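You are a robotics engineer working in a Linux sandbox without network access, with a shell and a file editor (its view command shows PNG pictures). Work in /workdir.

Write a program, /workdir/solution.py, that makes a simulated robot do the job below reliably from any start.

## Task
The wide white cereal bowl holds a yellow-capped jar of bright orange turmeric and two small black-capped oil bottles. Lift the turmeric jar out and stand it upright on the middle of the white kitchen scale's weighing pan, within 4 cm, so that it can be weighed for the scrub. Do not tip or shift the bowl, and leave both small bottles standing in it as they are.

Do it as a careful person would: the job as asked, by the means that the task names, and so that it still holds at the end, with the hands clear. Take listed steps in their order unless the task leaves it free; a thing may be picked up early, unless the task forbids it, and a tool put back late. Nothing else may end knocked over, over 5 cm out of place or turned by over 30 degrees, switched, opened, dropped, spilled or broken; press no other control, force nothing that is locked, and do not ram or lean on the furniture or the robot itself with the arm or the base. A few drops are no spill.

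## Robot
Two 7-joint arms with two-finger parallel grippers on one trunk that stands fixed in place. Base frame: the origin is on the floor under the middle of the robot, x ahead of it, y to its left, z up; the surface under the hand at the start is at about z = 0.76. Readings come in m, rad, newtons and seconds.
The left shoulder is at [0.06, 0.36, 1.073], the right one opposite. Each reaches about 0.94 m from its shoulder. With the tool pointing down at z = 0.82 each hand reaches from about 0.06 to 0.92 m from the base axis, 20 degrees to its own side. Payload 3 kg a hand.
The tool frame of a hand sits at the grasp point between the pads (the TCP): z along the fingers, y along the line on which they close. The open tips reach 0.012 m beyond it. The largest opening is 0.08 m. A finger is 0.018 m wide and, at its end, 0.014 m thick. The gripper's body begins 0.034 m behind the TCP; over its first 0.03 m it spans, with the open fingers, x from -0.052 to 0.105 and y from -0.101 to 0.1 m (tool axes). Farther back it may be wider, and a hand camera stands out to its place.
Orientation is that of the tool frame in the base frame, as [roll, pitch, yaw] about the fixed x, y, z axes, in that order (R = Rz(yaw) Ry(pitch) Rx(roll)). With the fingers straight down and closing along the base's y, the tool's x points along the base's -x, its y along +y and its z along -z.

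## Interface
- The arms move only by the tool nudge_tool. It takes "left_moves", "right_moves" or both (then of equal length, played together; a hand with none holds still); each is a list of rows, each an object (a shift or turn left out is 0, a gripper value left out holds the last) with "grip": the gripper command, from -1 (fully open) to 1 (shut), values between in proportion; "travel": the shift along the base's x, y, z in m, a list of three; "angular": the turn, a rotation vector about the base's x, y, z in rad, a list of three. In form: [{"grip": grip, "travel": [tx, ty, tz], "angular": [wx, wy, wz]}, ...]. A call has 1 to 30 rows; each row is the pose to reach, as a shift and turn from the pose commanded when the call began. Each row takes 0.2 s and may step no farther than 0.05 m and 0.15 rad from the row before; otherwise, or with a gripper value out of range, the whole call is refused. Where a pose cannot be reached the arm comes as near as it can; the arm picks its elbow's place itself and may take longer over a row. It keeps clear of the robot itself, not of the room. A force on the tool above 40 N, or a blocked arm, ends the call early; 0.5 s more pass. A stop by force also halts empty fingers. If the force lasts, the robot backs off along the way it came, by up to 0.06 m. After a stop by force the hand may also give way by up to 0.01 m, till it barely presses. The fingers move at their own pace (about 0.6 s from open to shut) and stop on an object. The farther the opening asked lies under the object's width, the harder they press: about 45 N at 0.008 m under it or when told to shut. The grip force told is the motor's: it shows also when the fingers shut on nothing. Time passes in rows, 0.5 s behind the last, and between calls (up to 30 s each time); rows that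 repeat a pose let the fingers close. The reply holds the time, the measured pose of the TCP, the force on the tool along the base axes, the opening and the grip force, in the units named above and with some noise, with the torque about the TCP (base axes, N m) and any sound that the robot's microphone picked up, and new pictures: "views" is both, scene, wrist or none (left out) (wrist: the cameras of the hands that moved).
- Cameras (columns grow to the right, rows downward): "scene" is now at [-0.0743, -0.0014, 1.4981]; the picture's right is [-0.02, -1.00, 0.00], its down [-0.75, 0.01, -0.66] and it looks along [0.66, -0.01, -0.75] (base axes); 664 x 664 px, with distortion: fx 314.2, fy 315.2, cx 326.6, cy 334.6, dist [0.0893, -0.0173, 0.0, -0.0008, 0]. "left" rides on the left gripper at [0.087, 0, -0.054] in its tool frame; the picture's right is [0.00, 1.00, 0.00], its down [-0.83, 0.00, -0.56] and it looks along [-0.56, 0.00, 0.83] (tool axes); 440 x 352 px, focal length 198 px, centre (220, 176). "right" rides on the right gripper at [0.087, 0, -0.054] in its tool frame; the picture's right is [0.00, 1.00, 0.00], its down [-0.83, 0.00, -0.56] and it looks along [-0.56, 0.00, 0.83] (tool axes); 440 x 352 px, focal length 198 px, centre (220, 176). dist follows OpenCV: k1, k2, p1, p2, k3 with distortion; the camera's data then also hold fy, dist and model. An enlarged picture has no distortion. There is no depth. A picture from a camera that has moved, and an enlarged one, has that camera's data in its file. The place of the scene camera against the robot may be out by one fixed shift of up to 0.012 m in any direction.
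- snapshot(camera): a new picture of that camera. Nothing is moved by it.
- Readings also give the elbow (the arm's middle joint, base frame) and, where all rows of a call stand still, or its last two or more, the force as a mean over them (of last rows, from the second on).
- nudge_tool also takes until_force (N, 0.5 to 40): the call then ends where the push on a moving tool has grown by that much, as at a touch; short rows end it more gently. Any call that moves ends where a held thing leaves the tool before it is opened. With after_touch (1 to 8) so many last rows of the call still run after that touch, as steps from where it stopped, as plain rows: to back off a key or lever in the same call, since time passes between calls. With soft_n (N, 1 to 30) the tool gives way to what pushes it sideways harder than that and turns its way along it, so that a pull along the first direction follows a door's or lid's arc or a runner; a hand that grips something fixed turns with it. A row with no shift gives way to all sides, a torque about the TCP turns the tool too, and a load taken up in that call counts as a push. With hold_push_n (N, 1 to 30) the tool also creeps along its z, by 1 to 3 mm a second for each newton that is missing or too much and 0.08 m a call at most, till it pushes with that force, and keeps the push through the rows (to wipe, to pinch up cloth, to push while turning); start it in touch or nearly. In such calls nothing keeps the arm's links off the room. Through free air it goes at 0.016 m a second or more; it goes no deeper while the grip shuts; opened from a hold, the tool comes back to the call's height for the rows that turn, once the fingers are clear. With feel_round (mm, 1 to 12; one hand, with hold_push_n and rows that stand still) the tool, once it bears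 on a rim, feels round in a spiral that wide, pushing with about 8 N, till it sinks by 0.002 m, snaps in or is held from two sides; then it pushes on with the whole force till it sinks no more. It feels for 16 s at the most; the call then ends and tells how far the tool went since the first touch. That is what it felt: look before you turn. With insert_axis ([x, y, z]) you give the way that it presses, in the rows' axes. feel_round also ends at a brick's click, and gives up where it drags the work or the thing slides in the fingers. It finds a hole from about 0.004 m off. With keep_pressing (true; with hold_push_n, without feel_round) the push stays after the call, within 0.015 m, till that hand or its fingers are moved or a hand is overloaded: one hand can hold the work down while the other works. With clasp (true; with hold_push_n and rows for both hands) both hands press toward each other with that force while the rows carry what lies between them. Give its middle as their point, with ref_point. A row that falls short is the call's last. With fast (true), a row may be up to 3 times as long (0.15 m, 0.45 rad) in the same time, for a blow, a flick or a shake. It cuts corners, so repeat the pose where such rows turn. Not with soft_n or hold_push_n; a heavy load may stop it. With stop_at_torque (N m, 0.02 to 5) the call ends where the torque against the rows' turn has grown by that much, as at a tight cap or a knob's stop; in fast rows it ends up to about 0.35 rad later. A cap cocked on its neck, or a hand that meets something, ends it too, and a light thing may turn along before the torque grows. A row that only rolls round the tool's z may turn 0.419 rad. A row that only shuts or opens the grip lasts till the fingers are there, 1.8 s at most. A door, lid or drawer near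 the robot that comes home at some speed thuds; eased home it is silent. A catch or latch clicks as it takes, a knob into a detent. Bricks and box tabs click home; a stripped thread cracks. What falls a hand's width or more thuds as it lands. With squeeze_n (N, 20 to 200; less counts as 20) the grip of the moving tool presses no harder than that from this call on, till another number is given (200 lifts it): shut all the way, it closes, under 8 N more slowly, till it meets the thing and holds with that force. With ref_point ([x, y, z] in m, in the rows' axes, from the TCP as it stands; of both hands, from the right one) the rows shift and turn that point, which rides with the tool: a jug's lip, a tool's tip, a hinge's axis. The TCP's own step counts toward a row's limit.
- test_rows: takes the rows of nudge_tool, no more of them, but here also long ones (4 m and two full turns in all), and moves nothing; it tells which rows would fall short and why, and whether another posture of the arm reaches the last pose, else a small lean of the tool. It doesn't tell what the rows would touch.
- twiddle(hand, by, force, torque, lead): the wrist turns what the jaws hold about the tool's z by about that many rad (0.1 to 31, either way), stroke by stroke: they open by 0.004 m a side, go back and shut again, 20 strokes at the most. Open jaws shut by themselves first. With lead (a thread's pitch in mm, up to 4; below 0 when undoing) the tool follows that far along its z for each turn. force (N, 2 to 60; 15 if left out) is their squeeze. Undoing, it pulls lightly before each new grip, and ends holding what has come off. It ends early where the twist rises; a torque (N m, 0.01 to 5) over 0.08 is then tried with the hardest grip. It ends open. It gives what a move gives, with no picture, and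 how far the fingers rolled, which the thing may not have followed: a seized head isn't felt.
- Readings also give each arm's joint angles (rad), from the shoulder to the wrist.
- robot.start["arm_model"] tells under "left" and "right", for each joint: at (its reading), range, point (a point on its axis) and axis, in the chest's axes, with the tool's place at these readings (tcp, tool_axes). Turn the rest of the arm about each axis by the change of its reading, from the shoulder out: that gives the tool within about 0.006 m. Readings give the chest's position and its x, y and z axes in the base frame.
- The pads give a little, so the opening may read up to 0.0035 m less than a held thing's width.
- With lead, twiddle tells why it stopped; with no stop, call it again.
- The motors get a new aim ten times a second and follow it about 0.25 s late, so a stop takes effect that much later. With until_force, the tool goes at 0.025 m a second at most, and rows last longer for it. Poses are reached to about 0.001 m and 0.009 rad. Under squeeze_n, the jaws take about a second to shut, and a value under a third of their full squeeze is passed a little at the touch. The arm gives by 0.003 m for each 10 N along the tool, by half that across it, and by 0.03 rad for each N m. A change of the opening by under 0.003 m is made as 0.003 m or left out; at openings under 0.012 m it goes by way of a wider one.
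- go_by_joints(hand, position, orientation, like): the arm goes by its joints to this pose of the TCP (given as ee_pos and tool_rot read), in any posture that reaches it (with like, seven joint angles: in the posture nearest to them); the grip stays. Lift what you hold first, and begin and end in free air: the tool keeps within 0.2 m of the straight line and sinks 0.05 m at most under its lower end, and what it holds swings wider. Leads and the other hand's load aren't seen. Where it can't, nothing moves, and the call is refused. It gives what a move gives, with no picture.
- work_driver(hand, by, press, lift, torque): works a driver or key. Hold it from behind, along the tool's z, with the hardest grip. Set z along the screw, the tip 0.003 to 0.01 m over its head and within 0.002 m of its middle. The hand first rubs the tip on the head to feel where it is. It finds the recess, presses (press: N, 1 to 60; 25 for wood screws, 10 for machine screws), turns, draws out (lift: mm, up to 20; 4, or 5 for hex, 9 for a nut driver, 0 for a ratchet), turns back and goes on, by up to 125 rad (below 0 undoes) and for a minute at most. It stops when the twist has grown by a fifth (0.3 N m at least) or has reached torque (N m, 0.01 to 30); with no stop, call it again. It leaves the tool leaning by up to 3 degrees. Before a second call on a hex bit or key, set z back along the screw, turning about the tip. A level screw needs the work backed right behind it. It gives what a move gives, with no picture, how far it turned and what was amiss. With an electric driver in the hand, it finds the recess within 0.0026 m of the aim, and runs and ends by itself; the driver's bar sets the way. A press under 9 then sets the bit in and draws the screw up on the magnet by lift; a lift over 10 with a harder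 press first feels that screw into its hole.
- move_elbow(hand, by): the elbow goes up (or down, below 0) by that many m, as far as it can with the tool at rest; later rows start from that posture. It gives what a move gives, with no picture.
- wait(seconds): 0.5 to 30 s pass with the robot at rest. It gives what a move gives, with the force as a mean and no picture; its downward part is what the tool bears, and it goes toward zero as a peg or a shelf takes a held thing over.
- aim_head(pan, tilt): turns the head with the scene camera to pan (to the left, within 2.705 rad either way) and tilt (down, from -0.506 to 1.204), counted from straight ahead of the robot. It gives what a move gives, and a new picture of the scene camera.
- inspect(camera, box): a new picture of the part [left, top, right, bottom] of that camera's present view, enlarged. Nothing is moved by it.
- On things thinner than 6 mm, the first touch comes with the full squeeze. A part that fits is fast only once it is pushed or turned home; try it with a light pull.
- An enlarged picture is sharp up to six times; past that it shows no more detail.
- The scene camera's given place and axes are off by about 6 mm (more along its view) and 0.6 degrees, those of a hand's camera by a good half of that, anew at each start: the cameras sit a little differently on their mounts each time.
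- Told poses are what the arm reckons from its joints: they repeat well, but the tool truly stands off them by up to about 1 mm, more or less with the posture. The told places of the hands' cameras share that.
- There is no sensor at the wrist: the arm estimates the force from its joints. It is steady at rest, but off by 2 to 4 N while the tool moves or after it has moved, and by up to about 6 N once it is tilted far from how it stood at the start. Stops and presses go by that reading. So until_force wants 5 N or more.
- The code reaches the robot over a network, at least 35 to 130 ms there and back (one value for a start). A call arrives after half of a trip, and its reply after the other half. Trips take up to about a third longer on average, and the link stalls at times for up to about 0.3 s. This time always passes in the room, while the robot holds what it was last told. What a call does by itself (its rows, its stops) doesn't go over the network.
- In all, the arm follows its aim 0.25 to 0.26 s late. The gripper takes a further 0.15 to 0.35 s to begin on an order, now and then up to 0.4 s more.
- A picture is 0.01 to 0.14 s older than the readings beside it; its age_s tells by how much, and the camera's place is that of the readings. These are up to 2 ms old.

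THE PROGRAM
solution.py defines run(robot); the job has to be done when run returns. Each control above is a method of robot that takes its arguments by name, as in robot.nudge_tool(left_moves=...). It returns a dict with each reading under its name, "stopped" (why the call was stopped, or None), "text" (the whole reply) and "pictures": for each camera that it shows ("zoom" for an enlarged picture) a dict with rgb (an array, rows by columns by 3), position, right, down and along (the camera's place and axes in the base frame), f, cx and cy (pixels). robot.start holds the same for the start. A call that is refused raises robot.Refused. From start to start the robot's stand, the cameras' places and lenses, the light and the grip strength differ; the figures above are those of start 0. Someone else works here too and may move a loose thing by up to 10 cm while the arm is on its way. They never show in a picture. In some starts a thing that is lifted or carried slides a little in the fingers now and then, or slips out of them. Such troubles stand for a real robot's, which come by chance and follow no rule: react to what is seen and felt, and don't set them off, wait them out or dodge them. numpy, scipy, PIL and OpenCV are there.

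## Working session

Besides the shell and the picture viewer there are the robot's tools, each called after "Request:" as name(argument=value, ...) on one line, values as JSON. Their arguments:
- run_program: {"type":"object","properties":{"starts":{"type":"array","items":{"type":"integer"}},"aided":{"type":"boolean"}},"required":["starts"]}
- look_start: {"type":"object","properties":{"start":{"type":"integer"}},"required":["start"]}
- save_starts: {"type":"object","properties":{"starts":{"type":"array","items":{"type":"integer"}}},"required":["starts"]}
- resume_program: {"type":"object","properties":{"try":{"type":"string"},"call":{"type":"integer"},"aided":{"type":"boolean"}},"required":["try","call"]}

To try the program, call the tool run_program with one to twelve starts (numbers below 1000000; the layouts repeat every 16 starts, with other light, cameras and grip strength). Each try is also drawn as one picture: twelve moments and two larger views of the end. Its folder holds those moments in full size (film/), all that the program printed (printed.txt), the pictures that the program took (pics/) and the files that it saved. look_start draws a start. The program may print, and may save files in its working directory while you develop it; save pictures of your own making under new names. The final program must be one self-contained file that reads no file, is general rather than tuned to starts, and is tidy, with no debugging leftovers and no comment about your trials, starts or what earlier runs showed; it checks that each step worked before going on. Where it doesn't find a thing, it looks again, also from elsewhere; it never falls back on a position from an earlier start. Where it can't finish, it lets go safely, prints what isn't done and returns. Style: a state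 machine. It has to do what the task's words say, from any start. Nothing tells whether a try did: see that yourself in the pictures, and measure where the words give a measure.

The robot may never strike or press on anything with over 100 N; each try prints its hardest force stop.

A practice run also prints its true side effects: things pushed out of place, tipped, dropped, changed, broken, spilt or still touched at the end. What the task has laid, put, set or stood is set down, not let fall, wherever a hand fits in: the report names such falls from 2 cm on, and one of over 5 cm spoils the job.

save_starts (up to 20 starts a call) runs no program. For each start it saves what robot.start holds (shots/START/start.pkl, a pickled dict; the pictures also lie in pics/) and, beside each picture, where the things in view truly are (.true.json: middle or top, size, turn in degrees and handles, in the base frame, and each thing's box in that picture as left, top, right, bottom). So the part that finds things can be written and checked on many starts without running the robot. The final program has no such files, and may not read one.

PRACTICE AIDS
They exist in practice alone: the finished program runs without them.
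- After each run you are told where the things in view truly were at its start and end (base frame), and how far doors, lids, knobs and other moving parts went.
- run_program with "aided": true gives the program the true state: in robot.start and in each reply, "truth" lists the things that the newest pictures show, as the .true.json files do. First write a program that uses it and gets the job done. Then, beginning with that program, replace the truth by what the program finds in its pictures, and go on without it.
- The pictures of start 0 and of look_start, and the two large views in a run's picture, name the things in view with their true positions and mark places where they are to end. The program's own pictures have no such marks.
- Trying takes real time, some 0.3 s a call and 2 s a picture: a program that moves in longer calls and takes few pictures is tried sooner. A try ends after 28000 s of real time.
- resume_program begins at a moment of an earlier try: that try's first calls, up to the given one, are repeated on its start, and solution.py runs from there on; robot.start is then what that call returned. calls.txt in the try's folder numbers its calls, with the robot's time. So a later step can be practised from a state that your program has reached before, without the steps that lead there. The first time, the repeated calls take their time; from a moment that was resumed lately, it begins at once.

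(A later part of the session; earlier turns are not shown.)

```bash
cd /workdir && ls && wc -l dev/main.py dev/hook.py && cat dev/main.py | sed -n 1,520p
```

```text
dev
pics
runs
shots
solution.py
start0
  888 dev/main.py
   44 dev/hook.py
  932 total
"""Lift the turmeric jar out of the cereal bowl and stand it on the kitchen scale.

The right hand does the work and is guided by its own camera. Lengths are in metres,
angles in radians, and places in the robot's base frame unless said otherwise.
"""
from collections import Counter
from dataclasses import dataclass
from enum import Enum, auto
from functools import cached_property

import cv2
import numpy as np
from scipy import ndimage
from scipy.spatial.transform import Rotation

UP = np.array([0.0, 0.0, 1.0])
TABLE_Z = 0.76
SHOULDER = np.array([0.06, -0.36, 1.073])
WORK_MIDDLE = np.array([0.6, -0.05, TABLE_Z])

# The jar, with heights over its foot. The powder shows over and under the label.
JAR_RADIUS, JAR_HEIGHT = 0.0215, 0.103
CAP_RADIUS, CAP_MIDDLE = 0.0194, 0.094
CAP_SPAN, POWDER_SPAN, BASE_SPAN = (0.0855, 0.1025), (0.0568, 0.074), (0.002, 0.009)

# The bowl, and the oil bottles that stand in it.
BOWL_RADIUS, BOWL_RIM_Z = 0.075, TABLE_Z + 0.068
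BOTTLE_RADIUS, BOTTLE_CAP_RADIUS, BOTTLE_TOP_Z = 0.016, 0.012, TABLE_Z + 0.094

# The scale, in its own axes: from the pan's middle, x away from the display.
PAN_Z = TABLE_Z + 0.018
SCALE_MIDDLE, SCALE_HALF = np.array([-0.018, 0.0]), np.array([0.11, 0.085])
DISPLAY_AT, DISPLAY_HALF = np.array([-0.104, 0.0]), np.array([0.012, 0.030])
BUTTON_AT, BUTTON_RADIUS = np.array([-0.104, -0.055]), 0.009

# The gripper, in tool axes. The pad's outline is as the hand camera sees it.
CAMERA_IN_TOOL = np.array([0.087, 0.0, -0.054])
OPEN_PAD_IN_TOOL = np.array([0.0, 0.0453, 0.0025])
PAD_OUTLINE = 0.001 * np.array([(-3.6, -11.2), (7.0, -11.2), (9.1, -4.3), (6.4, 5.8),
                                (4.3, 12.2), (-4.0, 12.2), (-10.3, 1.4)])


# ---------------------------------------------------------------- geometry

def length(vector):
    return float(np.linalg.norm(vector))


def unit(vector):
    return vector / max(length(vector), 1e-9)


def angle_between(a, b):
    return float(np.arccos(np.clip(unit(a) @ unit(b), -1, 1)))


def at_height(point, z):
    return np.array([point[0], point[1], z])


def ramp(values, zero, one):
    return np.clip((values - zero) / (one - zero), 0, 1)


def circle(count):
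    angles = np.linspace(0, 2 * np.pi, count, endpoint=False)
    return np.column_stack([np.cos(angles), np.sin(angles)])


def grid(reach, step):
    """A square array of (x, y) offsets."""
    ticks = np.arange(-reach, reach + step / 2, step)
    return np.dstack(np.meshgrid(ticks, ticks))


def turned(points, yaw):
    cos, sin = np.cos(yaw), np.sin(yaw)
    return points @ np.array([[cos, sin], [-sin, cos]])


def square_to(axis):
    """Two unit vectors, as rows, square to the axis and to each other."""
    return np.linalg.svd(axis[None])[2][1:]


def in_work_area(point):
    return point[0] > 0.2 and length((point - SHOULDER)[:2]) < 0.95 and point[2] < TABLE_Z + 0.25


@dataclass
class Pose:
    place: np.ndarray
    turn: Rotation

    def apply(self, points):
        return self.place + self.turn.apply(points)

    def inverse(self):
        return Pose(-self.turn.inv().apply(self.place), self.turn.inv())

    def shifted(self, shift):
        return Pose(self.place + shift, self.turn)

    def backed(self, distance):
        return Pose(self.apply(-distance * UP), self.turn)


@dataclass
class Jar:
    cap: np.ndarray     # middle of the cap
    axis: np.ndarray    # from the foot to the cap

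    def point(self, height):
        return self.cap + (height - CAP_MIDDLE) * self.axis

    def carried(self, pose):
        return Jar(pose.apply(self.cap), pose.turn.apply(self.axis))

    def outline(self, eye, span, radius):
        """The closed outline of the part between two heights, as it shows from the eye."""
        eye_height = (eye - self.foot) @ self.axis
        toward = eye - self.point(eye_height)
        front, side = unit(toward), unit(np.cross(self.axis, toward))
        grazing = np.arccos(radius / max(length(toward), 1.02 * radius))
        near = np.linspace(-grazing, grazing, 15)
        far = np.linspace(-grazing, grazing - 2 * np.pi, 15)
        end_face_shows = (eye_height < span[0] <= BASE_SPAN[0], eye_height > span[1] >= CAP_SPAN[1])
        low, high = (self.point(height) + radius * (np.outer(np.cos(arc), front)
                                                    + np.outer(np.sin(arc), side))
                     for height, arc in zip(span, (far if end else near for end in end_face_shows)))
        return np.vstack([low, np.linspace(low[-1], high[-1], 8)[1:-1],
                          high[::-1], np.linspace(high[0], low[0], 8)[1:-1]])

    @property
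    def foot(self):
        return self.point(0.0)

    @property
    def tilt(self):
        return angle_between(self.axis, UP)

    @property
    def lowest(self):
        return min(self.foot[2], self.point(JAR_HEIGHT)[2]) - JAR_RADIUS * np.sin(self.tilt)

    def rests(self):
        """Whether it is at a height at which the table, the bowl or the scale bears it."""
        return TABLE_Z - 0.02 < self.lowest < PAN_Z + 0.025


@dataclass
class Scale:
    pan: np.ndarray     # middle of the pan's top
    yaw: float

    def bears(self, jar):
        """Whether the jar stands upright on the middle of the pan."""
        offset = jar.cap - self.pan - CAP_MIDDLE * UP
        return length(offset[:2]) < 0.025 and abs(offset[2]) < 0.012 and jar.tilt < np.radians(25)


# ---------------------------------------------------------------- seeing

class View:
    """A picture, freed of distortion and colour cast, with its camera."""

    def __init__(self, picture, shift=0.0):
        self.position = np.asarray(picture["position"], float) + shift
        self.axes = np.array([picture[name] for name in ("right", "down", "along")], float)
        self.focal = np.array([picture["f"], picture.get("fy", picture["f"])], float)
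        self.centre = np.array([picture["cx"], picture["cy"]]) - 0.5
        self.lens = np.vstack([np.column_stack([np.diag(self.focal), self.centre]), UP])
        self.picture = picture

    @cached_property
    def rgb(self):
        rgb = np.asarray(self.picture["rgb"], np.float32) / 255
        if self.picture.get("dist") is not None:
            rgb = cv2.undistort(rgb, self.lens, np.asarray(self.picture["dist"], float))
        sample = rgb[::4, ::4].reshape(-1, 3)
        high, low = sample.max(axis=1), sample.min(axis=1)
        greys = sample[(high > 0.4) & (high < 0.97) & (low > 0.8 * high)]
        if len(greys) > 100:
            rgb = rgb / np.median(greys / greys.mean(axis=1, keepdims=True), axis=0)
        return rgb

    @cached_property
    def log_brightness(self):
        return np.log(self.rgb.max(axis=2) + 0.05)

    @cached_property
    def warm_colours(self):
        """How cap-yellow, and how turmeric-orange, each pixel is."""
        smooth = cv2.GaussianBlur(self.rgb, (0, 0), 0.6)
        hue, saturation, value = cv2.split(cv2.cvtColor(smooth, cv2.COLOR_RGB2HSV))
        vivid = ramp(saturation * value / (value + 0.15), 0.12, 0.55)
        return (vivid * ramp(hue, 34, 40) * ramp(hue, 68, 60),
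                vivid * ramp(hue, 10, 20) * ramp(hue, 44, 39))

    def project(self, points):
        local = (np.asarray(points) - self.position) @ self.axes.T
        return self.centre + self.focal * local[..., :2] / np.maximum(local[..., 2:], 1e-3)

    def ray(self, pixel):
        return unit(np.append((pixel - self.centre) / self.focal, 1.0) @ self.axes)

    def pixels_per_metre(self, point):
        return self.focal[0] / max((point - self.position) @ self.axes[2], 0.02)

    def shows(self, pixels, margin=0):
        size = np.array(self.rgb.shape[1::-1]) - 1
        return np.all((pixels >= margin) & (pixels <= size - margin), axis=-1)

    def sample(self, image, places, z):
        """The image's values at a two-dimensional array of (x, y) places on the level z."""
        to_level = np.column_stack([np.eye(3)[:, :2], z * UP - self.position])
        pixels = cv2.perspectiveTransform(places.astype(np.float32),
                                          self.lens @ self.axes @ to_level)
        return cv2.remap(image, pixels, None, cv2.INTER_LINEAR, borderMode=cv2.BORDER_REPLICATE)


def find_pad(view, pad, side):
    """Contrast and pixel of the dark finger pad that is expected at the point pad."""
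    reach = 60
    corner = np.round(view.project(pad)) - reach
    patch = cv2.getRectSubPix(view.log_brightness, (2 * reach + 1,) * 2, tuple(corner + reach))
    best = (-np.inf, None)
    for size in (0.88, 0.94, 1.0, 1.06, 1.13):
        outline = PAD_OUTLINE * (-side, 1) * size * view.pixels_per_metre(pad) + 35
        shape = cv2.fillPoly(np.zeros((71, 71), np.uint8),
                             [np.round(16 * outline).astype(np.int32)], 1, shift=4)
        outer = cv2.dilate(shape, np.ones((7, 7))) - shape
        inner = shape - cv2.erode(shape, np.ones((7, 7)))
        contrast = cv2.filter2D(patch, -1, outer / outer.sum() - inner / inner.sum())
        _, score, _, pixel = cv2.minMaxLoc(contrast[30:-30, 30:-30])
        if score > best[0]:
            best = (score, corner + 30 + pixel)
    return best


def camera_mount_error(view, tool):
    """How far the hand camera sits from its told place (tool axes), by the open pads."""
    rows, misses = [], []
    for side in (-1, 1):
        pad = tool.apply(OPEN_PAD_IN_TOOL * (1, side, 1))
        contrast, pixel = find_pad(view, pad, side)
        if contrast < 0.35:
            return None
        across = square_to(view.ray(pixel))
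        rows.append(across)
        misses.append(across @ (pad - view.position))
    shift, residue = np.linalg.lstsq(np.vstack(rows), np.hstack(misses), rcond=None)[:2]
    if length(shift) > 0.02 or residue.sum() > 0.002 ** 2:
        return None
    return tool.turn.inv().apply(shift)


def yellow_caps(view):
    """Rough places of the yellow patches whose size fits the jar's cap, the nearest first."""
    found = []
    yellow, orange = view.warm_colours
    mask = ((yellow > 0.55) & (yellow >= orange)).astype(np.uint8)
    mask = cv2.morphologyEx(mask, cv2.MORPH_OPEN, np.ones((3, 3)))
    for contour in cv2.findContours(mask, cv2.RETR_EXTERNAL, cv2.CHAIN_APPROX_SIMPLE)[0]:
        hull = cv2.convexHull(contour)
        moments = cv2.moments(hull)
        if moments["m00"] < 30 or cv2.contourArea(contour) < 0.6 * moments["m00"]:
            continue
        ray = view.ray(np.array([moments["m10"], moments["m01"]]) / moments["m00"])
        area = moments["m00"] + 0.5 * cv2.arcLength(hull, True)
        solid_angle = area / view.focal.prod() * (ray @ view.axes[2]) ** 3
        place = view.position + ray * CAP_RADIUS * np.sqrt(np.pi / solid_angle)
        if place[2] > TABLE_Z - 0.45 * (view.position[2] - TABLE_Z):
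            if place[2] < TABLE_Z + JAR_RADIUS:
                place += ray * (TABLE_Z + JAR_RADIUS - place[2]) / ray[2]
            found.append(place)
    return sorted(found, key=lambda place: length(place - view.position))


def jar_outlines(view, jar):
    """The outlines of cap, powder and base in the picture."""
    parts = ((CAP_SPAN, CAP_RADIUS), (POWDER_SPAN, JAR_RADIUS), (BASE_SPAN, JAR_RADIUS))
    return view.project([jar.outline(view.position, *part) for part in parts])


def colour_edges(view, outlines, reach):
    """For each outline point: its outward normal, and the offset and strength of the edge
    that the part's colour has along it."""
    ahead = np.roll(outlines, -1, axis=1) - np.roll(outlines, 1, axis=1)
    normals = ahead[..., ::-1] * (1, -1)
    normals *= np.sign((normals * outlines).sum(axis=(1, 2), keepdims=True))
    normals /= np.linalg.norm(normals, axis=2, keepdims=True) + 1e-9
    steps = np.arange(-np.ceil(reach) - 1.5, np.ceil(reach) + 1.51, 0.5)
    pixels = (outlines[:, :, None] + steps[:, None] * normals[:, :, None]).astype(np.float32)
    yellow, orange = view.warm_colours
    colour = np.array([cv2.remap(image, part, None, cv2.INTER_LINEAR,
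                                 borderMode=cv2.BORDER_REPLICATE)
                       for image, part in zip((yellow, orange, orange), pixels)])
    drops, steps = colour[..., :-6] - colour[..., 6:], steps[3:-3]
    drops = ndimage.uniform_filter1d(drops, 3) * (1 - 0.4 * (steps / steps[-1]) ** 2)
    return normals, steps[drops.argmax(axis=2)], ramp(drops.max(axis=2), 0.1, 0.5)


def fit_jar(view, jar):
    """Draw the jar's outlines onto the picture's colour edges.

    Gives the jar, and the shares of the cap's, powder's and base's outline that lie on edges.
    """
    def nudged(change):
        return Jar(jar.cap + 0.001 * change[:3],
                   unit(jar.axis + 0.02 * change[3:] @ square_to(jar.axis)))

    for reach in (0.008, 0.008, 0.006, 0.005, 0.004, 0.003, 0.002, 0.002):
        reach = max(2.0, reach * view.pixels_per_metre(jar.cap))
        outlines = jar_outlines(view, jar)
        normals, offsets, strengths = colour_edges(view, outlines, reach)
        if length(outlines[2, 7] - outlines[1, 7]) < 3 * reach:
            strengths[2] = 0    # seen this steeply, the base can't be told from the powder
        effects = np.array([((jar_outlines(view, nudged(change)) - outlines) * normals)
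                            .sum(axis=2).ravel() for change in np.eye(5)])
        change = np.zeros(5)
        for tolerance in (reach, reach / 2, reach / 4, reach / 4):
            misses = (offsets.ravel() - change @ effects) / tolerance
            weighted = effects * strengths.ravel() / (1 + misses ** 2) ** 2
            change = np.linalg.solve(weighted @ effects.T + 0.05 * np.eye(5),
                                     weighted @ offsets.ravel())
        jar = nudged(change)
    _, offsets, strengths = colour_edges(view, jar_outlines(view, jar), reach)
    return jar, (strengths * ramp(np.abs(offsets), reach, reach / 3)).mean(axis=1)


def find_jar(view):
    """The jar, standing, leaning or lying: a yellow cap with orange powder next to it."""
    axes = [UP] + [unit(at_height(way, rise)) for rise in (0.0, 1.0) for way in circle(8)]
    for place in filter(in_work_area, yellow_caps(view)):
        def powder_share(axis):
            pixels = jar_outlines(view, Jar(place, axis))[1]
            pixels = (0.8 * pixels + 0.2 * pixels.mean(axis=0)).astype(np.float32)
            return cv2.remap(view.warm_colours[1], pixels[None], None, cv2.INTER_LINEAR).mean()

        guesses = [UP] + sorted(axes[1:], key=powder_share)[-4:]
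        fits = [fit_jar(view, Jar(place, axis)) for axis in guesses]
        fits = [(jar, support) for jar, support in fits if support[0] > 0.6 and jar.rests()]
        if fits:
            return max(fits, key=lambda fit: fit[1].sum())[0]
    return None


def find_bowl(view, around):
    """The middle of the bowl's rim, which is brighter than the bowl's inside all round."""
    places = around[:2] + grid(0.14, 0.002).reshape(-1, 2)
    rim, inside = (view.sample(view.log_brightness, places[:, None] + radius * circle(32),
                               BOWL_RIM_Z) for radius in (BOWL_RADIUS - 0.001, BOWL_RADIUS - 0.009))
    scores = np.clip(rim - inside, -0.1, 0.15).mean(axis=1)
    return at_height(places[scores.argmax()], BOWL_RIM_Z) if scores.max() > 0.1 else None


def find_bottles(view, bowl):
    """Tops of the (at most two) black-capped bottles that stand in the bowl, from above."""
    places = bowl[:2] + grid(0.045, 0.001).reshape(-1, 2)

    def ring(share):
        spokes = share * BOTTLE_CAP_RADIUS * circle(20)
        return view.sample(view.log_brightness, places[:, None] + spokes, BOTTLE_TOP_Z)

    inside = np.hstack([ring(0.4), ring(0.8)])
    darkness = np.median(view.log_brightness[::4, ::4]) - inside.mean(axis=1)
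    roundness = np.clip(ring(1.2) - ring(0.85), -0.2, 0.4).mean(axis=1)
    scores = np.where((darkness > 0.8) & (roundness > 0.08), darkness + 2 * roundness, 0.0)
    bottles = []
    while len(bottles) < 2 and scores.max() > 0:
        best = places[scores.argmax()]
        bottles.append(at_height(best, BOTTLE_TOP_Z))
        scores[np.linalg.norm(places - best, axis=1) < 2.1 * BOTTLE_CAP_RADIUS] = 0
    return bottles


def find_scale(view, around, reach):
    """The scale, known by its dark tare button and the greenish display beside it."""
    step = 0.0015
    places = around[:2] + grid(reach, step)
    level = view.sample(view.log_brightness, places, PAN_Z)
    disc = cv2.getStructuringElement(cv2.MORPH_ELLIPSE, (2 * round(BUTTON_RADIUS / step) + 1,) * 2)
    spots = cv2.morphologyEx(level, cv2.MORPH_BLACKHAT, np.ones((len(disc) + 6,) * 2))
    spots = cv2.filter2D(spots, -1, disc / disc.sum())
    peaks = (spots == ndimage.maximum_filter(spots, len(disc))) & (spots > 0.15)
    buttons = places[peaks][np.argsort(-spots[peaks])]
    buttons = [b for b in buttons if view.shows(view.project(at_height(b, PAN_Z)), 3)][:25]

    panel = DISPLAY_AT + np.mgrid[-0.018:0.0301:0.002, -0.07:0.0501:0.002].reshape(2, -1).T
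    on_display = np.all(np.abs(panel - DISPLAY_AT) < DISPLAY_HALF + 1e-4, axis=1)
    on_button = np.linalg.norm(panel - BUTTON_AT, axis=1) < BUTTON_RADIUS
    yaws = np.radians(np.arange(-180, 180, 1.5))
    spread = np.array([turned(panel - BUTTON_AT, yaw) for yaw in yaws])
    red, green, blue = cv2.split(view.rgb)
    greenness = np.clip((2 * green - red - blue) / (green + 0.3), -0.05, 0.2)

    def likeness(image, samples, pattern):
        seen = view.sample(image, samples, PAN_Z)
        seen -= seen.mean(axis=1, keepdims=True)
        return seen @ unit(pattern - pattern.mean()) / (np.linalg.norm(seen, axis=1) + 1e-6)

    best_score, best = 0.58, None
    for button in buttons:
        scores = np.minimum(
            likeness(view.log_brightness, button + spread, -0.25 * on_display - on_button),
            likeness(greenness, button + spread, 1.0 * on_display))
        if scores.max() > best_score:
            best_score, yaw = scores.max(), yaws[scores.argmax()]
            best = Scale(at_height(button - turned(BUTTON_AT, yaw), PAN_Z), yaw)
    return best


# ---------------------------------------------------------------- moving

FULL_OPENING, GRASP_OPENING = 0.08, 0.066
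TOUCH_FORCE = 6
POINTING_DOWN = Rotation.from_euler("y", np.pi)
WRIST_MIDDLE, WRIST_SPAN = np.radians(50), np.radians(152)


def bearing(place):
    """The direction in which the right arm reaches to this place."""
    return np.arctan2(place[1] - SHOULDER[1], place[0] - SHOULDER[0])


def pointing_down(yaw):
    return Rotation.from_rotvec(yaw * UP) * POINTING_DOWN


def swing(start, end):
    """The least turn that takes one direction into another."""
    return Rotation.from_rotvec(unit(np.cross(start, end)) * angle_between(start, end))


def lean_and_yaw(pose):
    """The tool's lean, as a rotation vector, and its yaw, counted within the wrist's range."""
    lean = swing(-UP, pose.turn.apply(UP))
    yaw = (lean.inv() * pose.turn * POINTING_DOWN.inv()).as_rotvec()[2]
    middle = bearing(pose.place) + WRIST_MIDDLE
    return lean.as_rotvec(), middle + (yaw - middle + np.pi) % (2 * np.pi) - np.pi


def poses_between(start, end, speed):
    """Poses 0.2 s apart from start to end; the wrist turns the way that is open to it."""
    first, last = (np.hstack([pose.place, *lean_and_yaw(pose)]) for pose in (start, end))
    way = last - first
    count = int(max(length(way[:3]) / (0.2 * speed), (length(way[3:6]) + abs(way[6])) / 0.14)) + 1
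    return [Pose(row[:3], Rotation.from_rotvec(row[3:6]) * pointing_down(row[6]))
            for row in np.linspace(first, last, count + 1)[1:]]


def grip_for(opening):
    return float(np.clip(1 - 2 * opening / FULL_OPENING, -1, 1))


class Hand:
    """One of the robot's hands, with its latest readings and its camera."""

    def __init__(self, robot, side):
        self.robot, self.side = robot, side
        self.reply = robot.start
        self.mount_error = np.zeros(3)

    @property
    def pose(self):
        return Pose(np.array(self.reply[f"{self.side}_ee_pos"]),
                    Rotation.from_euler("xyz", self.reply[f"{self.side}_tool_rot"]))

    @property
    def opening(self):
        return self.reply[f"{self.side}_width"]

    @property
    def holds_jar(self):
        return 0.03 < self.opening < 0.05 and self.reply[f"{self.side}_grasp_force"] > 5

    def view(self):
        pictures = self.reply.get("pictures") or {}
        if self.side not in pictures:
            pictures = self.robot.snapshot(camera=self.side)["pictures"]
        return View(pictures[self.side], self.pose.turn.apply(self.mount_error))

    def rows(self, poses):
        start = self.pose
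        return [{"travel": (pose.place - start.place).tolist(),
                 "angular": (pose.turn * start.turn.inv()).as_rotvec().tolist()} for pose in poses]

    def play(self, rows, **options):
        self.reply = self.robot.nudge_tool(**{f"{self.side}_moves": rows}, **options)
        return not self.reply["stopped"]

    def follow(self, legs, **options):
        """Go through the (pose, speed) legs. Tells whether nothing stopped the hand."""
        poses = [self.pose]
        for end, speed in legs:
            poses += poses_between(poses[-1], end, speed)
        del poses[0]
        while poses:
            rows = self.rows(poses[:30])
            count = next((i for i, row in enumerate(rows) if length(row["angular"]) > 2.9), 30)
            if not self.play(rows[:count], **options):
                return False
            del poses[:count]
            if poses:
                poses[:1] = poses_between(self.pose, poses[0], 0.2)
        return True

    def go(self, pose, speed=0.2, **options):
        return self.follow([(pose, speed)], **options)

    def is_at(self, pose):
        return (length(self.pose.place - pose.place) < 0.005
                and (self.pose.turn * pose.turn.inv()).magnitude() < 0.06)

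    def set_opening(self, *openings):
        self.play([{"grip": grip_for(opening)} for opening in openings])

    def let_go(self):
        """Open by degrees, so that the jar settles between the pads and clings to neither."""
```

```bash
cd /workdir && cat dev/main.py | sed -n 520,1200p; cat dev/hook.py
```

```text
        """Open by degrees, so that the jar settles between the pads and clings to neither."""
        gaps = (0.002, 0.002, 0.002, 0.006, 0.006, 0.011, 0.011)
        self.set_opening(*(self.opening + gap for gap in gaps), GRASP_OPENING)


# ---------------------------------------------------------------- planning

LOOKING_HEIGHT = TABLE_Z + 0.30
SIDEWAYS = np.radians(75)       # the tool's yaw from the bearing: its camera looks across the arm
STANDOFF = 0.06
HANG = JAR_HEIGHT + 0.015       # no held jar reaches lower under the TCP, however far it slides

# Ways to hold the jar, best first: the TCP's height on it, and the tool's bend from its axis.
HOLDS = ((0.075, 0.0), (0.092, 0.0), (0.092, np.radians(30)), (0.092, np.radians(55)))

FINGER_POINTS = np.array([(x, side * y, z) for side in (-1, 1) for x in (-0.009, 0.009)
                          for y in (0.021, 0.034, 0.047) for z in (0.012, -0.005, -0.02)])
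BODY_POINTS = np.array([(x, y, z) for x in (-0.052, -0.01, 0.035)
                        for y in np.linspace(-0.1, 0.1, 11) for z in (-0.034, -0.07, -0.11)]
                       + [(x, y, -0.034) for x in (0.07, 0.105) for y in (-0.02, 0.02)])


def overhead(place):
    """The tool pose at which the hand camera looks down on this place."""
    turn = pointing_down(bearing(place) + SIDEWAYS) * Rotation.from_euler("y", np.radians(15))
    return Pose(at_height(within_reach(place, 0.70), LOOKING_HEIGHT) - turn.apply(CAMERA_IN_TOOL),
                turn)


def within_reach(place, reach):
    outward = at_height(place - SHOULDER, 0.0)
    return place - max(0.0, length(outward) - reach) * unit(outward)


@dataclass
class Table:
    """What has been seen on the table."""
    scale: Scale = None
    bowl: np.ndarray = None
    bottles: tuple = ()

    def in_bowl(self, place, margin=0.0):
        return self.bowl is not None and length((place - self.bowl)[:2]) < BOWL_RADIUS + margin

    def clearance(self, points):
        """How near the points come to the table top, the scale, the bowl or a bottle."""
        flat, z = points[:, :2], points[:, 2]
        on_scale = turned(flat - self.scale.pan[:2], -self.scale.yaw) - SCALE_MIDDLE
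        solids = [((np.abs(on_scale) - SCALE_HALF).max(axis=1), PAN_Z)]
        if self.bowl is not None:
            from_wall = np.linalg.norm(flat - self.bowl[:2], axis=1) - (BOWL_RADIUS - 0.004)
            solids.append((np.abs(from_wall) - 0.004, BOWL_RIM_Z))
        for top in self.bottles:
            distance = np.linalg.norm(flat - top[:2], axis=1)
            solids += [(distance - BOTTLE_CAP_RADIUS, top[2]),
                       (distance - BOTTLE_RADIUS, top[2] - 0.03)]
        return min((z - TABLE_Z).min(), *(np.maximum(beside, z - top).min() for beside, top in solids))

    def grasps(self, jar):
        """The grasps on the jar that have room, best first."""
        axis = UP if jar.tilt < np.radians(12) else jar.axis
        hand_points = np.vstack([FINGER_POINTS, BODY_POINTS])
        ranked = []
        for rank, (height, bend) in enumerate(HOLDS):
            for roll in np.radians(np.arange(0, 360, 4)):
                turn = swing(UP, axis) * pointing_down(roll) * Rotation.from_euler("y", -bend)
                grasp = Pose(jar.point(height), turn)
                lean, yaw = lean_and_yaw(grasp)
                twist = abs(yaw - bearing(grasp.place) - WRIST_MIDDLE)
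                if length(lean) > np.radians(50) or twist > WRIST_SPAN:
                    continue
                room = self.clearance(grasp.apply(hand_points))
                if room > 0.001:
                    merit = min(room, 0.012) - 0.004 * rank - 0.001 * twist - 0.01 * length(lean)
                    ranked.append((merit, grasp))
        return [grasp for _, grasp in sorted(ranked, key=lambda entry: -entry[0])]

    def way_out(self, grasp, start):
        """Legs that raise the jar clear of everything, slanting away from the bottles.

        A bottle that leans on the jar would catch on the jar's foot if that rose straight.
        """
        beside = [top for top in self.bottles if length((top - grasp.place)[:2]) < 0.055]
        away = unit(sum((unit(at_height(grasp.place - top, 0.0)) for top in beside), np.zeros(3)))
        line = np.linspace(grasp.place + 0.022 * away, self.scale.pan, 40)
        over_bottle = any(length((top - place)[:2]) < 0.042 for top in self.bottles for place in line)
        height = (BOTTLE_TOP_Z if over_bottle else BOWL_RIM_Z) + HANG
        beyond = [place for place in line if self.in_bowl(place, JAR_RADIUS + 0.01)]
        legs = [(start.shifted(0.014 * away + 0.015 * UP), 0.04),
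                (start.shifted(0.019 * away + 0.040 * UP), 0.07)]
        return legs + [(Pose(at_height(place, height), start.turn), 0.12)
                       for place in [line[0], *beyond[-1:]]]


def standing_pose(held, foot):
    """The tool pose that stands the jar (held: in tool axes) upright on this place."""
    turn = pointing_down(bearing(foot) + SIDEWAYS) * swing(held.axis, -UP)
    return Pose(foot - turn.apply(held.foot), turn)


# ---------------------------------------------------------------- the job

class State(Enum):
    MAKE_ROOM = auto()
    FIND_SCALE = auto()
    FIND_JAR = auto()
    APPROACH = auto()
    GRASP = auto()
    LIFT = auto()
    CARRY = auto()
    AIM = auto()
    SET_DOWN = auto()
    RELEASE = auto()
    CHECK_BOWL = auto()
    DONE = auto()


class CannotFinish(Exception):
    pass


class Job:
    """Each state is the method of that name; it checks its work and gives the next state."""

    MOST_VISITS = 12

    def __init__(self, robot):
        self.robot = robot
        self.hand = Hand(robot, "right")
        self.table = Table()
        self.jar = None         # where it was last seen
        self.held = None        # how it sits in the hand, in tool axes
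        self.planned_grasp = None
        self.regrasps = 0
        self.mount_errors = []
        self.faults = []

    def run(self):
        state, visits = State.MAKE_ROOM, Counter()
        try:
            while state is not State.DONE:
                visits[state] += 1
                if visits[state] > self.MOST_VISITS:
                    raise CannotFinish(f"the step {state.name} had to be repeated too often")
                state = getattr(self, state.name.lower())()
        except (CannotFinish, self.robot.Refused) as trouble:
            self.faults.append(f"the jar was not seen standing on the pan's middle: {trouble}")
        try:
            self.clear_off()
        except self.robot.Refused as trouble:
            self.faults.append(f"the hand could not be drawn clear: {trouble}")
        for fault in self.faults:
            print("Not done:", fault)
        if not self.faults:
            print("Done: the turmeric jar stands on the middle of the scale's pan.")

    # Looking

    def look_down_on(self, place):
        """A view of the place from above; with open fingers it also trims the camera's place."""
        here = self.hand.pose
        safe = Pose(at_height(here.place, max(here.place[2], BOTTLE_TOP_Z + HANG)), here.turn)
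        self.hand.follow([(safe, 0.15), (overhead(place), 0.2)])
        view = self.hand.view()
        if self.hand.opening > FULL_OPENING - 0.001:
            error = camera_mount_error(View(view.picture), self.hand.pose)
            if error is not None:
                self.mount_errors.append(error)
                self.hand.mount_error = np.median(self.mount_errors, axis=0)
        return View(view.picture, self.hand.pose.turn.apply(self.hand.mount_error))

    def other_views(self):
        for camera in ("left", "scene"):
            yield View(self.robot.snapshot(camera=camera)["pictures"][camera])

    def places_to_try(self, known, hints_in):
        """Where a thing was last seen, where other cameras show it, then the whole work area."""
        if known is not None:
            yield known
        for view in self.other_views():
            yield from filter(in_work_area, hints_in(view))
        for x, y in ((0.45, -0.2), (0.7, -0.2), (0.65, 0.05), (0.42, 0.15)):
            yield np.array([x, y, TABLE_Z])

    def see_held_jar(self, view):
        """Measure how the jar sits in the hand. Tells whether the picture showed it."""
        tool = self.hand.pose
        guesses = [self.held.carried(Pose(slide * UP, Rotation.from_euler("y", pivot)))
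                   for slide, pivot in ((0, 0), (0.012, 0), (0.026, 0), (0.005, -0.25), (0.005, 0.25))]
        jar, support = max((fit_jar(view, guess.carried(tool)) for guess in guesses),
                           key=lambda fit: fit[1].sum())
        held = jar.carried(tool.inverse())
        seen = support[0] > 0.4 and support[1] > 0.25 and abs(held.cap[1]) < 0.01
        if seen:
            self.jar, self.held = jar, held
        return seen

    # States

    def make_room(self):
        left = Hand(self.robot, "left")
        self.jar = find_jar(left.view())
        aside = Pose(np.array([0.42, 0.58, TABLE_Z + 0.36]), pointing_down(np.radians(-55)))
        left.follow([(Pose(at_height(left.pose.place, aside.place[2]), left.pose.turn), 0.2),
                     (aside, 0.2)])
        if length(left.pose.place - aside.place) > 0.05:
            raise CannotFinish("the left hand could not get out of the way")
        self.hand.reply = left.reply
        return State.FIND_SCALE

    def find_scale(self):
        def hints_in(view):
            scale = find_scale(view, WORK_MIDDLE, 0.42)
            return [scale.pan] if scale else []

        scale = find_scale(self.hand.view(), WORK_MIDDLE, 0.42)
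        places = self.places_to_try(self.table.scale and self.table.scale.pan, hints_in)
        while scale is None:
            place = next(places, None)
            if place is None:
                raise CannotFinish("the scale is nowhere to be seen")
            scale = find_scale(self.look_down_on(place), place, 0.3)
        self.table.scale = scale
        return State.CARRY if self.hand.holds_jar else State.FIND_JAR

    def find_jar(self):
        if self.hand.opening < FULL_OPENING - 0.001:
            self.hand.set_opening(FULL_OPENING)
        for place in self.places_to_try(self.jar and self.jar.cap, yellow_caps):
            view = self.look_down_on(place)
            jar = find_jar(view)
            if jar:
                break
        else:
            raise CannotFinish("the jar is nowhere to be seen")
        self.jar = jar
        if length((jar.cap - place)[:2]) > 0.025:
            return State.FIND_JAR

        scale = find_scale(view, self.table.scale.pan, 0.25)
        self.table.scale = scale or self.table.scale
        if self.table.scale.bears(jar):
            return State.CHECK_BOWL if scale else State.FIND_SCALE
        bowl = find_bowl(view, jar.cap)
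        if bowl is not None:
            self.table.bowl, self.table.bottles = bowl, find_bottles(view, bowl)
        return State.APPROACH

    def approach(self):
        grasps = self.table.grasps(self.jar)
        if not grasps:
            raise CannotFinish("there is no room for the fingers round the jar")
        grasp = grasps[0]
        standoff = grasp.backed(STANDOFF)
        above = Pose(at_height(standoff.place, BOTTLE_TOP_Z + 0.1), standoff.turn)
        self.hand.set_opening(GRASP_OPENING)
        if not self.hand.follow([(above, 0.2), (standoff, 0.1)]):
            return State.FIND_JAR
        jar, support = fit_jar(self.hand.view(), self.jar)
        shift = jar.cap - self.jar.cap
        if support[0] < 0.6 or length(shift[:2]) > 0.008:
            return State.FIND_JAR
        self.jar, self.planned_grasp = jar, grasp.shifted(shift)
        return State.GRASP

    def grasp(self):
        if self.hand.go(self.planned_grasp, 0.05, until_force=TOUCH_FORCE):
            jar, support = fit_jar(self.hand.view(), self.jar)
            if (self.hand.is_at(self.planned_grasp) and support[0] > 0.4
                    and length(jar.cap - self.jar.cap) < 0.008):
                self.hand.set_opening(0.0)
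                if self.hand.holds_jar:
                    self.held = jar.carried(self.hand.pose.inverse())
                    return State.LIFT
                self.hand.set_opening(GRASP_OPENING)
        self.hand.go(self.planned_grasp.backed(STANDOFF), 0.06)
        return State.FIND_JAR

    def lift(self):
        gripped = self.held
        self.hand.go(self.hand.pose.shifted(0.022 * UP), 0.04)
        if not self.hand.holds_jar:
            return self.jar_lost()
        self.see_held_jar(self.hand.view())
        if length(self.held.cap - gripped.cap) > 0.01 and self.regrasps < 3:
            self.regrasps += 1
            self.hand.go(self.planned_grasp, 0.02, until_force=TOUCH_FORCE)
            return State.RELEASE
        return State.CARRY

    def carry(self):
        legs = []
        if self.planned_grasp:
            legs = self.table.way_out(self.planned_grasp, self.hand.pose)
            self.planned_grasp = None
        arrived = self.hand.follow(legs + [(self.over_pan(), 0.2)])
        if not self.hand.holds_jar:
            return self.jar_lost()
        return State.AIM if arrived else State.FIND_SCALE

    def aim(self):
        view = self.hand.view()
        self.see_held_jar(view)
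        before = self.table.scale.pan
        scale = find_scale(view, before, 0.25)
        if scale is None:
            return State.FIND_SCALE
        self.table.scale = scale
        return State.CARRY if length(scale.pan - before) > 0.025 else State.SET_DOWN

    def set_down(self):
        standing = standing_pose(self.held, self.table.scale.pan)
        self.hand.go(standing.shifted(0.012 * UP), 0.06)
        if self.hand.holds_jar:
            self.hand.go(standing.shifted(-0.015 * UP), 0.02, until_force=TOUCH_FORCE)
        if not self.hand.holds_jar:
            return self.jar_lost()
        touched = self.hand.reply["stopped"]
        self.see_held_jar(self.hand.view())
        jar = self.held.carried(self.hand.pose)
        if touched and jar.tilt < np.radians(8) and self.table.scale.bears(jar):
            return State.RELEASE
        return State.CARRY

    def release(self):
        self.jar = self.held.carried(self.hand.pose)
        self.hand.let_go()
        if self.hand.opening < GRASP_OPENING - 0.01:
            return State.RELEASE
        self.hand.go(self.hand.pose.backed(STANDOFF), 0.06)
        return State.FIND_JAR

    def check_bowl(self):
        before = self.table.bowl if self.table.bowl is not None else WORK_MIDDLE
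        view = self.look_down_on(before)
        bowl = find_bowl(view, before)
        if bowl is None or len(find_bottles(view, bowl)) < 2:
            self.faults.append("the jar is on the pan, but the two bottles were not both "
                               "seen standing in the bowl")
        return State.DONE

    # Helpers of the states

    def over_pan(self):
        standing = standing_pose(self.held, self.table.scale.pan)
        return Pose(at_height(standing.place, max(PAN_Z + HANG, standing.place[2] + 0.02)),
                    standing.turn)

    def jar_lost(self):
        self.jar = self.held.carried(self.hand.pose)
        self.hand.go(self.hand.pose.shifted(0.04 * UP), 0.1)
        return State.FIND_JAR

    def clear_off(self):
        """Set down what the hand still holds, and draw the hand back."""
        if self.hand.holds_jar:
            here = self.hand.pose
            self.hand.go(Pose(at_height(here.place, TABLE_Z), here.turn), 0.05,
                         until_force=TOUCH_FORCE)
            self.hand.let_go()
            self.hand.go(self.hand.pose.backed(STANDOFF), 0.06)
        here = self.hand.pose
        rest = Pose(np.array([0.45, -0.25, LOOKING_HEIGHT]), pointing_down(SIDEWAYS))
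        self.hand.follow([(Pose(at_height(here.place, LOOKING_HEIGHT), here.turn), 0.15),
                          (rest, 0.2)])


def run(robot):
    Job(robot).run()


def run(robot, script=None):
    import pickle, time
    out=open('log.txt','w'); L=[('start',{},robot.start)]; prev={}
    np.set_printoptions(precision=3,suppress=True)
    def P(*a): print(*a,file=out); out.flush()
    def truth(r):
        for t in r.get('truth',[]):
            n=t['name']
            if n=='lid' or 'centre' not in t or 'button' in n: continue
            c=np.array(t['centre'])
            if n in prev and (length(c-prev[n][0])>0.0025 or abs(t.get('tilt',0)-prev[n][1])>2):
                if n=='turmeric jar': P('      true jar',c,'tilt',t['tilt'],'rel',c-r['right_ee_pos'] if 'right_ee_pos' in r else '')
                else: P('      MOVED',n,c-prev[n][0],'yaw',t.get('yaw'),'tilt',t.get('tilt'))
                prev.pop(n)
            prev.setdefault(n,(c,t.get('tilt',0)))
    truth(robot.start)
    class W:
        start=robot.start; Refused=robot.Refused
        def __getattr__(s,n):
            def f(**kw):
                r=getattr(robot,n)(**kw); L.append((n,kw,r))
                if n=='nudge_tool': P('  ',len(L)-1,r['time_s'],r['right_ee_pos'],r['right_width'],r['right_grasp_force'],(r['stopped'] or '')[:70],[l[:150] for l in r['text'].split('\n') if not l.startswith(('left_','right_','chest','time_s','head','stopped','right joints'))] or '')
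                else: P('  ',len(L)-1,n,kw.get('camera',''),r['text'][:300] if n=='test_rows' else '')
                truth(r); return r
            return f
    job=Job(W())
    for st in State:
        n=st.name.lower()
        if hasattr(job,n):
            def wrap(f,n):
                def g():
                    P(n.upper()); r=f()
                    if n in('find_jar','approach'): P('    jar',job.jar.cap,job.jar.axis,'bowl',job.table.bowl,*job.table.bottles,'mount',job.hand.mount_error)
                    if n in('grasp','lift','aim','set_down') and job.held: P('    held',job.held.cap,job.held.axis,'pan',job.table.scale.pan)
                    return r
                return g
            setattr(job,n,wrap(getattr(job,n),n))
    try:
        if 'prepare' in globals(): prepare(job)
        job.run()
    finally:
        P('END',job.faults); pickle.dump(L,open('log.pkl','wb'))
```

```bash
cd /workdir && cat dev/main.py dev/hook.py > solution.py && python -c "import solution"
```

```text
(no output)
```

Request:
run_program(starts=[1,0], aided=true)

```text
start 1: the program ran to its end; ended at 73 s after 50 calls; force stops 0; side effects: none; picture: runs/013_start1/film.png
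truly, at the start (base frame, m): turmeric jar middle [0.48, 0.133, 0.82], turned -90.0 degrees; kitchen scale pan top [0.693, -0.125, 0.778], turned -90.0 degrees; cereal bowl middle [0.48, 0.15, 0.794], turned -90.0 degrees; lavender oil bottle middle [0.489, 0.168, 0.809], turned -87.0 degrees; tea tree oil bottle middle [0.458, 0.162, 0.812], turned -95.0 degrees; kitchen scale tare button middle [0.589, -0.18, 0.779], slid to -0.0 (shut 0.0, open 0.002); lid middle [0.481, 0.136, 0.864], turned -90.0 degrees; lid middle [0.489, 0.168, 0.843], turned -87.0 degrees; kitchen scale middle [0.675, -0.125, 0.769], turned -90.0 degrees; lid middle [0.458, 0.163, 0.846], turned -95.0 degrees; quilted glass jar middle [0.711, 0.401, 0.811], turned -90.0 degrees; mixing spatula middle [0.67, 0.175, 0.762], turned -12.0 degrees; large measuring spoon middle [0.715, 0.308, 0.769], turned 20.0 degrees; medium measuring spoon middle [0.709, 0.1, 0.766], turned 7.0 degrees; honey bottle middle [0.716, 0.491, 0.788], turned -66.0 degrees; small measuring spoon middle [0.691, 0.051, 0.765], turned -2.0 degrees
truly, at the end (base frame, m): turmeric jar middle [0.7, -0.126, 0.828], turned -119.0 degrees; kitchen scale pan top [0.693, -0.125, 0.778], turned -90.0 degrees; cereal bowl middle [0.48, 0.15, 0.794], turned -90.0 degrees; lavender oil bottle middle [0.484, 0.172, 0.81], turned -78.0 degrees; tea tree oil bottle middle [0.457, 0.156, 0.809], turned -89.0 degrees; kitchen scale tare button middle [0.589, -0.18, 0.779], slid to -0.0 (shut 0.0, open 0.002); lid middle [0.7, -0.126, 0.872], turned -119.0 degrees; vanilla cap middle [0.66, 0.695, 0.858], turned -78.0 degrees; kitchen scale middle [0.675, -0.125, 0.769], turned -90.0 degrees; vanilla extract bottle middle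 [0.66, 0.695, 0.811], turned -78.0 degrees; metal screw band middle [0.685, 0.598, 0.768], turned -60.0 degrees; honey bottle middle [0.716, 0.491, 0.788], turned -66.0 degrees; flat metal lid middle [0.685, 0.598, 0.761], turned -76.0 degrees
truly, parts that move: kitchen scale tare button slides from 0 (shut) to 2 (open) mm: -0 at the start, -0 to -0 on the way, -0 at the end
Done: the turmeric jar stands on the middle of the scale's pan.

start 0: the program ran to its end; ended at 31 s after 20 calls; force stops 0; side effects: lavender oil tipped; turmeric tipped; lavender oil was pushed out of place; tea tree oil was pushed out of place; turmeric was dropped, not set down; picture: runs/013_start0/film.png
truly, at the start (base frame, m): turmeric jar middle [0.53, 0.083, 0.82], turned -90.0 degrees; kitchen scale pan top [0.743, -0.175, 0.778], turned -90.0 degrees; cereal bowl middle [0.53, 0.1, 0.794], turned -90.0 degrees; lavender oil bottle middle [0.539, 0.118, 0.809], turned -87.0 degrees; tea tree oil bottle middle [0.508, 0.112, 0.812], turned -95.0 degrees; lid middle [0.531, 0.086, 0.864], turned -90.0 degrees; lid middle [0.539, 0.118, 0.843], turned -87.0 degrees; lid middle [0.508, 0.113, 0.846], turned -95.0 degrees; mixing spatula middle [0.72, 0.125, 0.762], turned -12.0 degrees; kitchen scale tare button middle [0.639, -0.23, 0.779], slid to -0.0 (shut 0.0, open 0.002); large measuring spoon middle [0.765, 0.258, 0.769], turned 20.0 degrees; kitchen scale middle [0.725, -0.175, 0.769], turned -90.0 degrees; quilted glass jar middle [0.761, 0.351, 0.811], turned -90.0 degrees; medium measuring spoon middle [0.759, 0.05, 0.766], turned 7.0 degrees; small measuring spoon middle [0.741, 0.001, 0.765], turned -2.0 degrees; honey bottle middle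 [0.766, 0.441, 0.788], turned -66.0 degrees
truly, at the end (base frame, m): turmeric jar middle [0.552, 0.101, 0.814], turned -38.0 degrees; kitchen scale pan top [0.743, -0.175, 0.778], turned -90.0 degrees; cereal bowl middle [0.53, 0.1, 0.794], turned -90.0 degrees; lavender oil bottle middle [0.524, 0.134, 0.804], turned -105.0 degrees; tea tree oil bottle middle [0.493, 0.118, 0.807], turned -93.0 degrees; kitchen scale tare button middle [0.639, -0.23, 0.779], slid to -0.0 (shut 0.0, open 0.002); vanilla cap middle [0.71, 0.645, 0.858], turned -78.0 degrees; kitchen scale middle [0.725, -0.175, 0.769], turned -90.0 degrees; vanilla extract bottle middle [0.71, 0.645, 0.811], turned -78.0 degrees; lid middle [0.474, 0.127, 0.835], turned -93.0 degrees
truly, parts that move: kitchen scale tare button slides from 0 (shut) to 2 (open) mm: -0 at the start, -0 to -0 on the way, -0 at the end
Not done: the jar was not seen standing on the pan's middle: there is no room for the fingers round the jar
```

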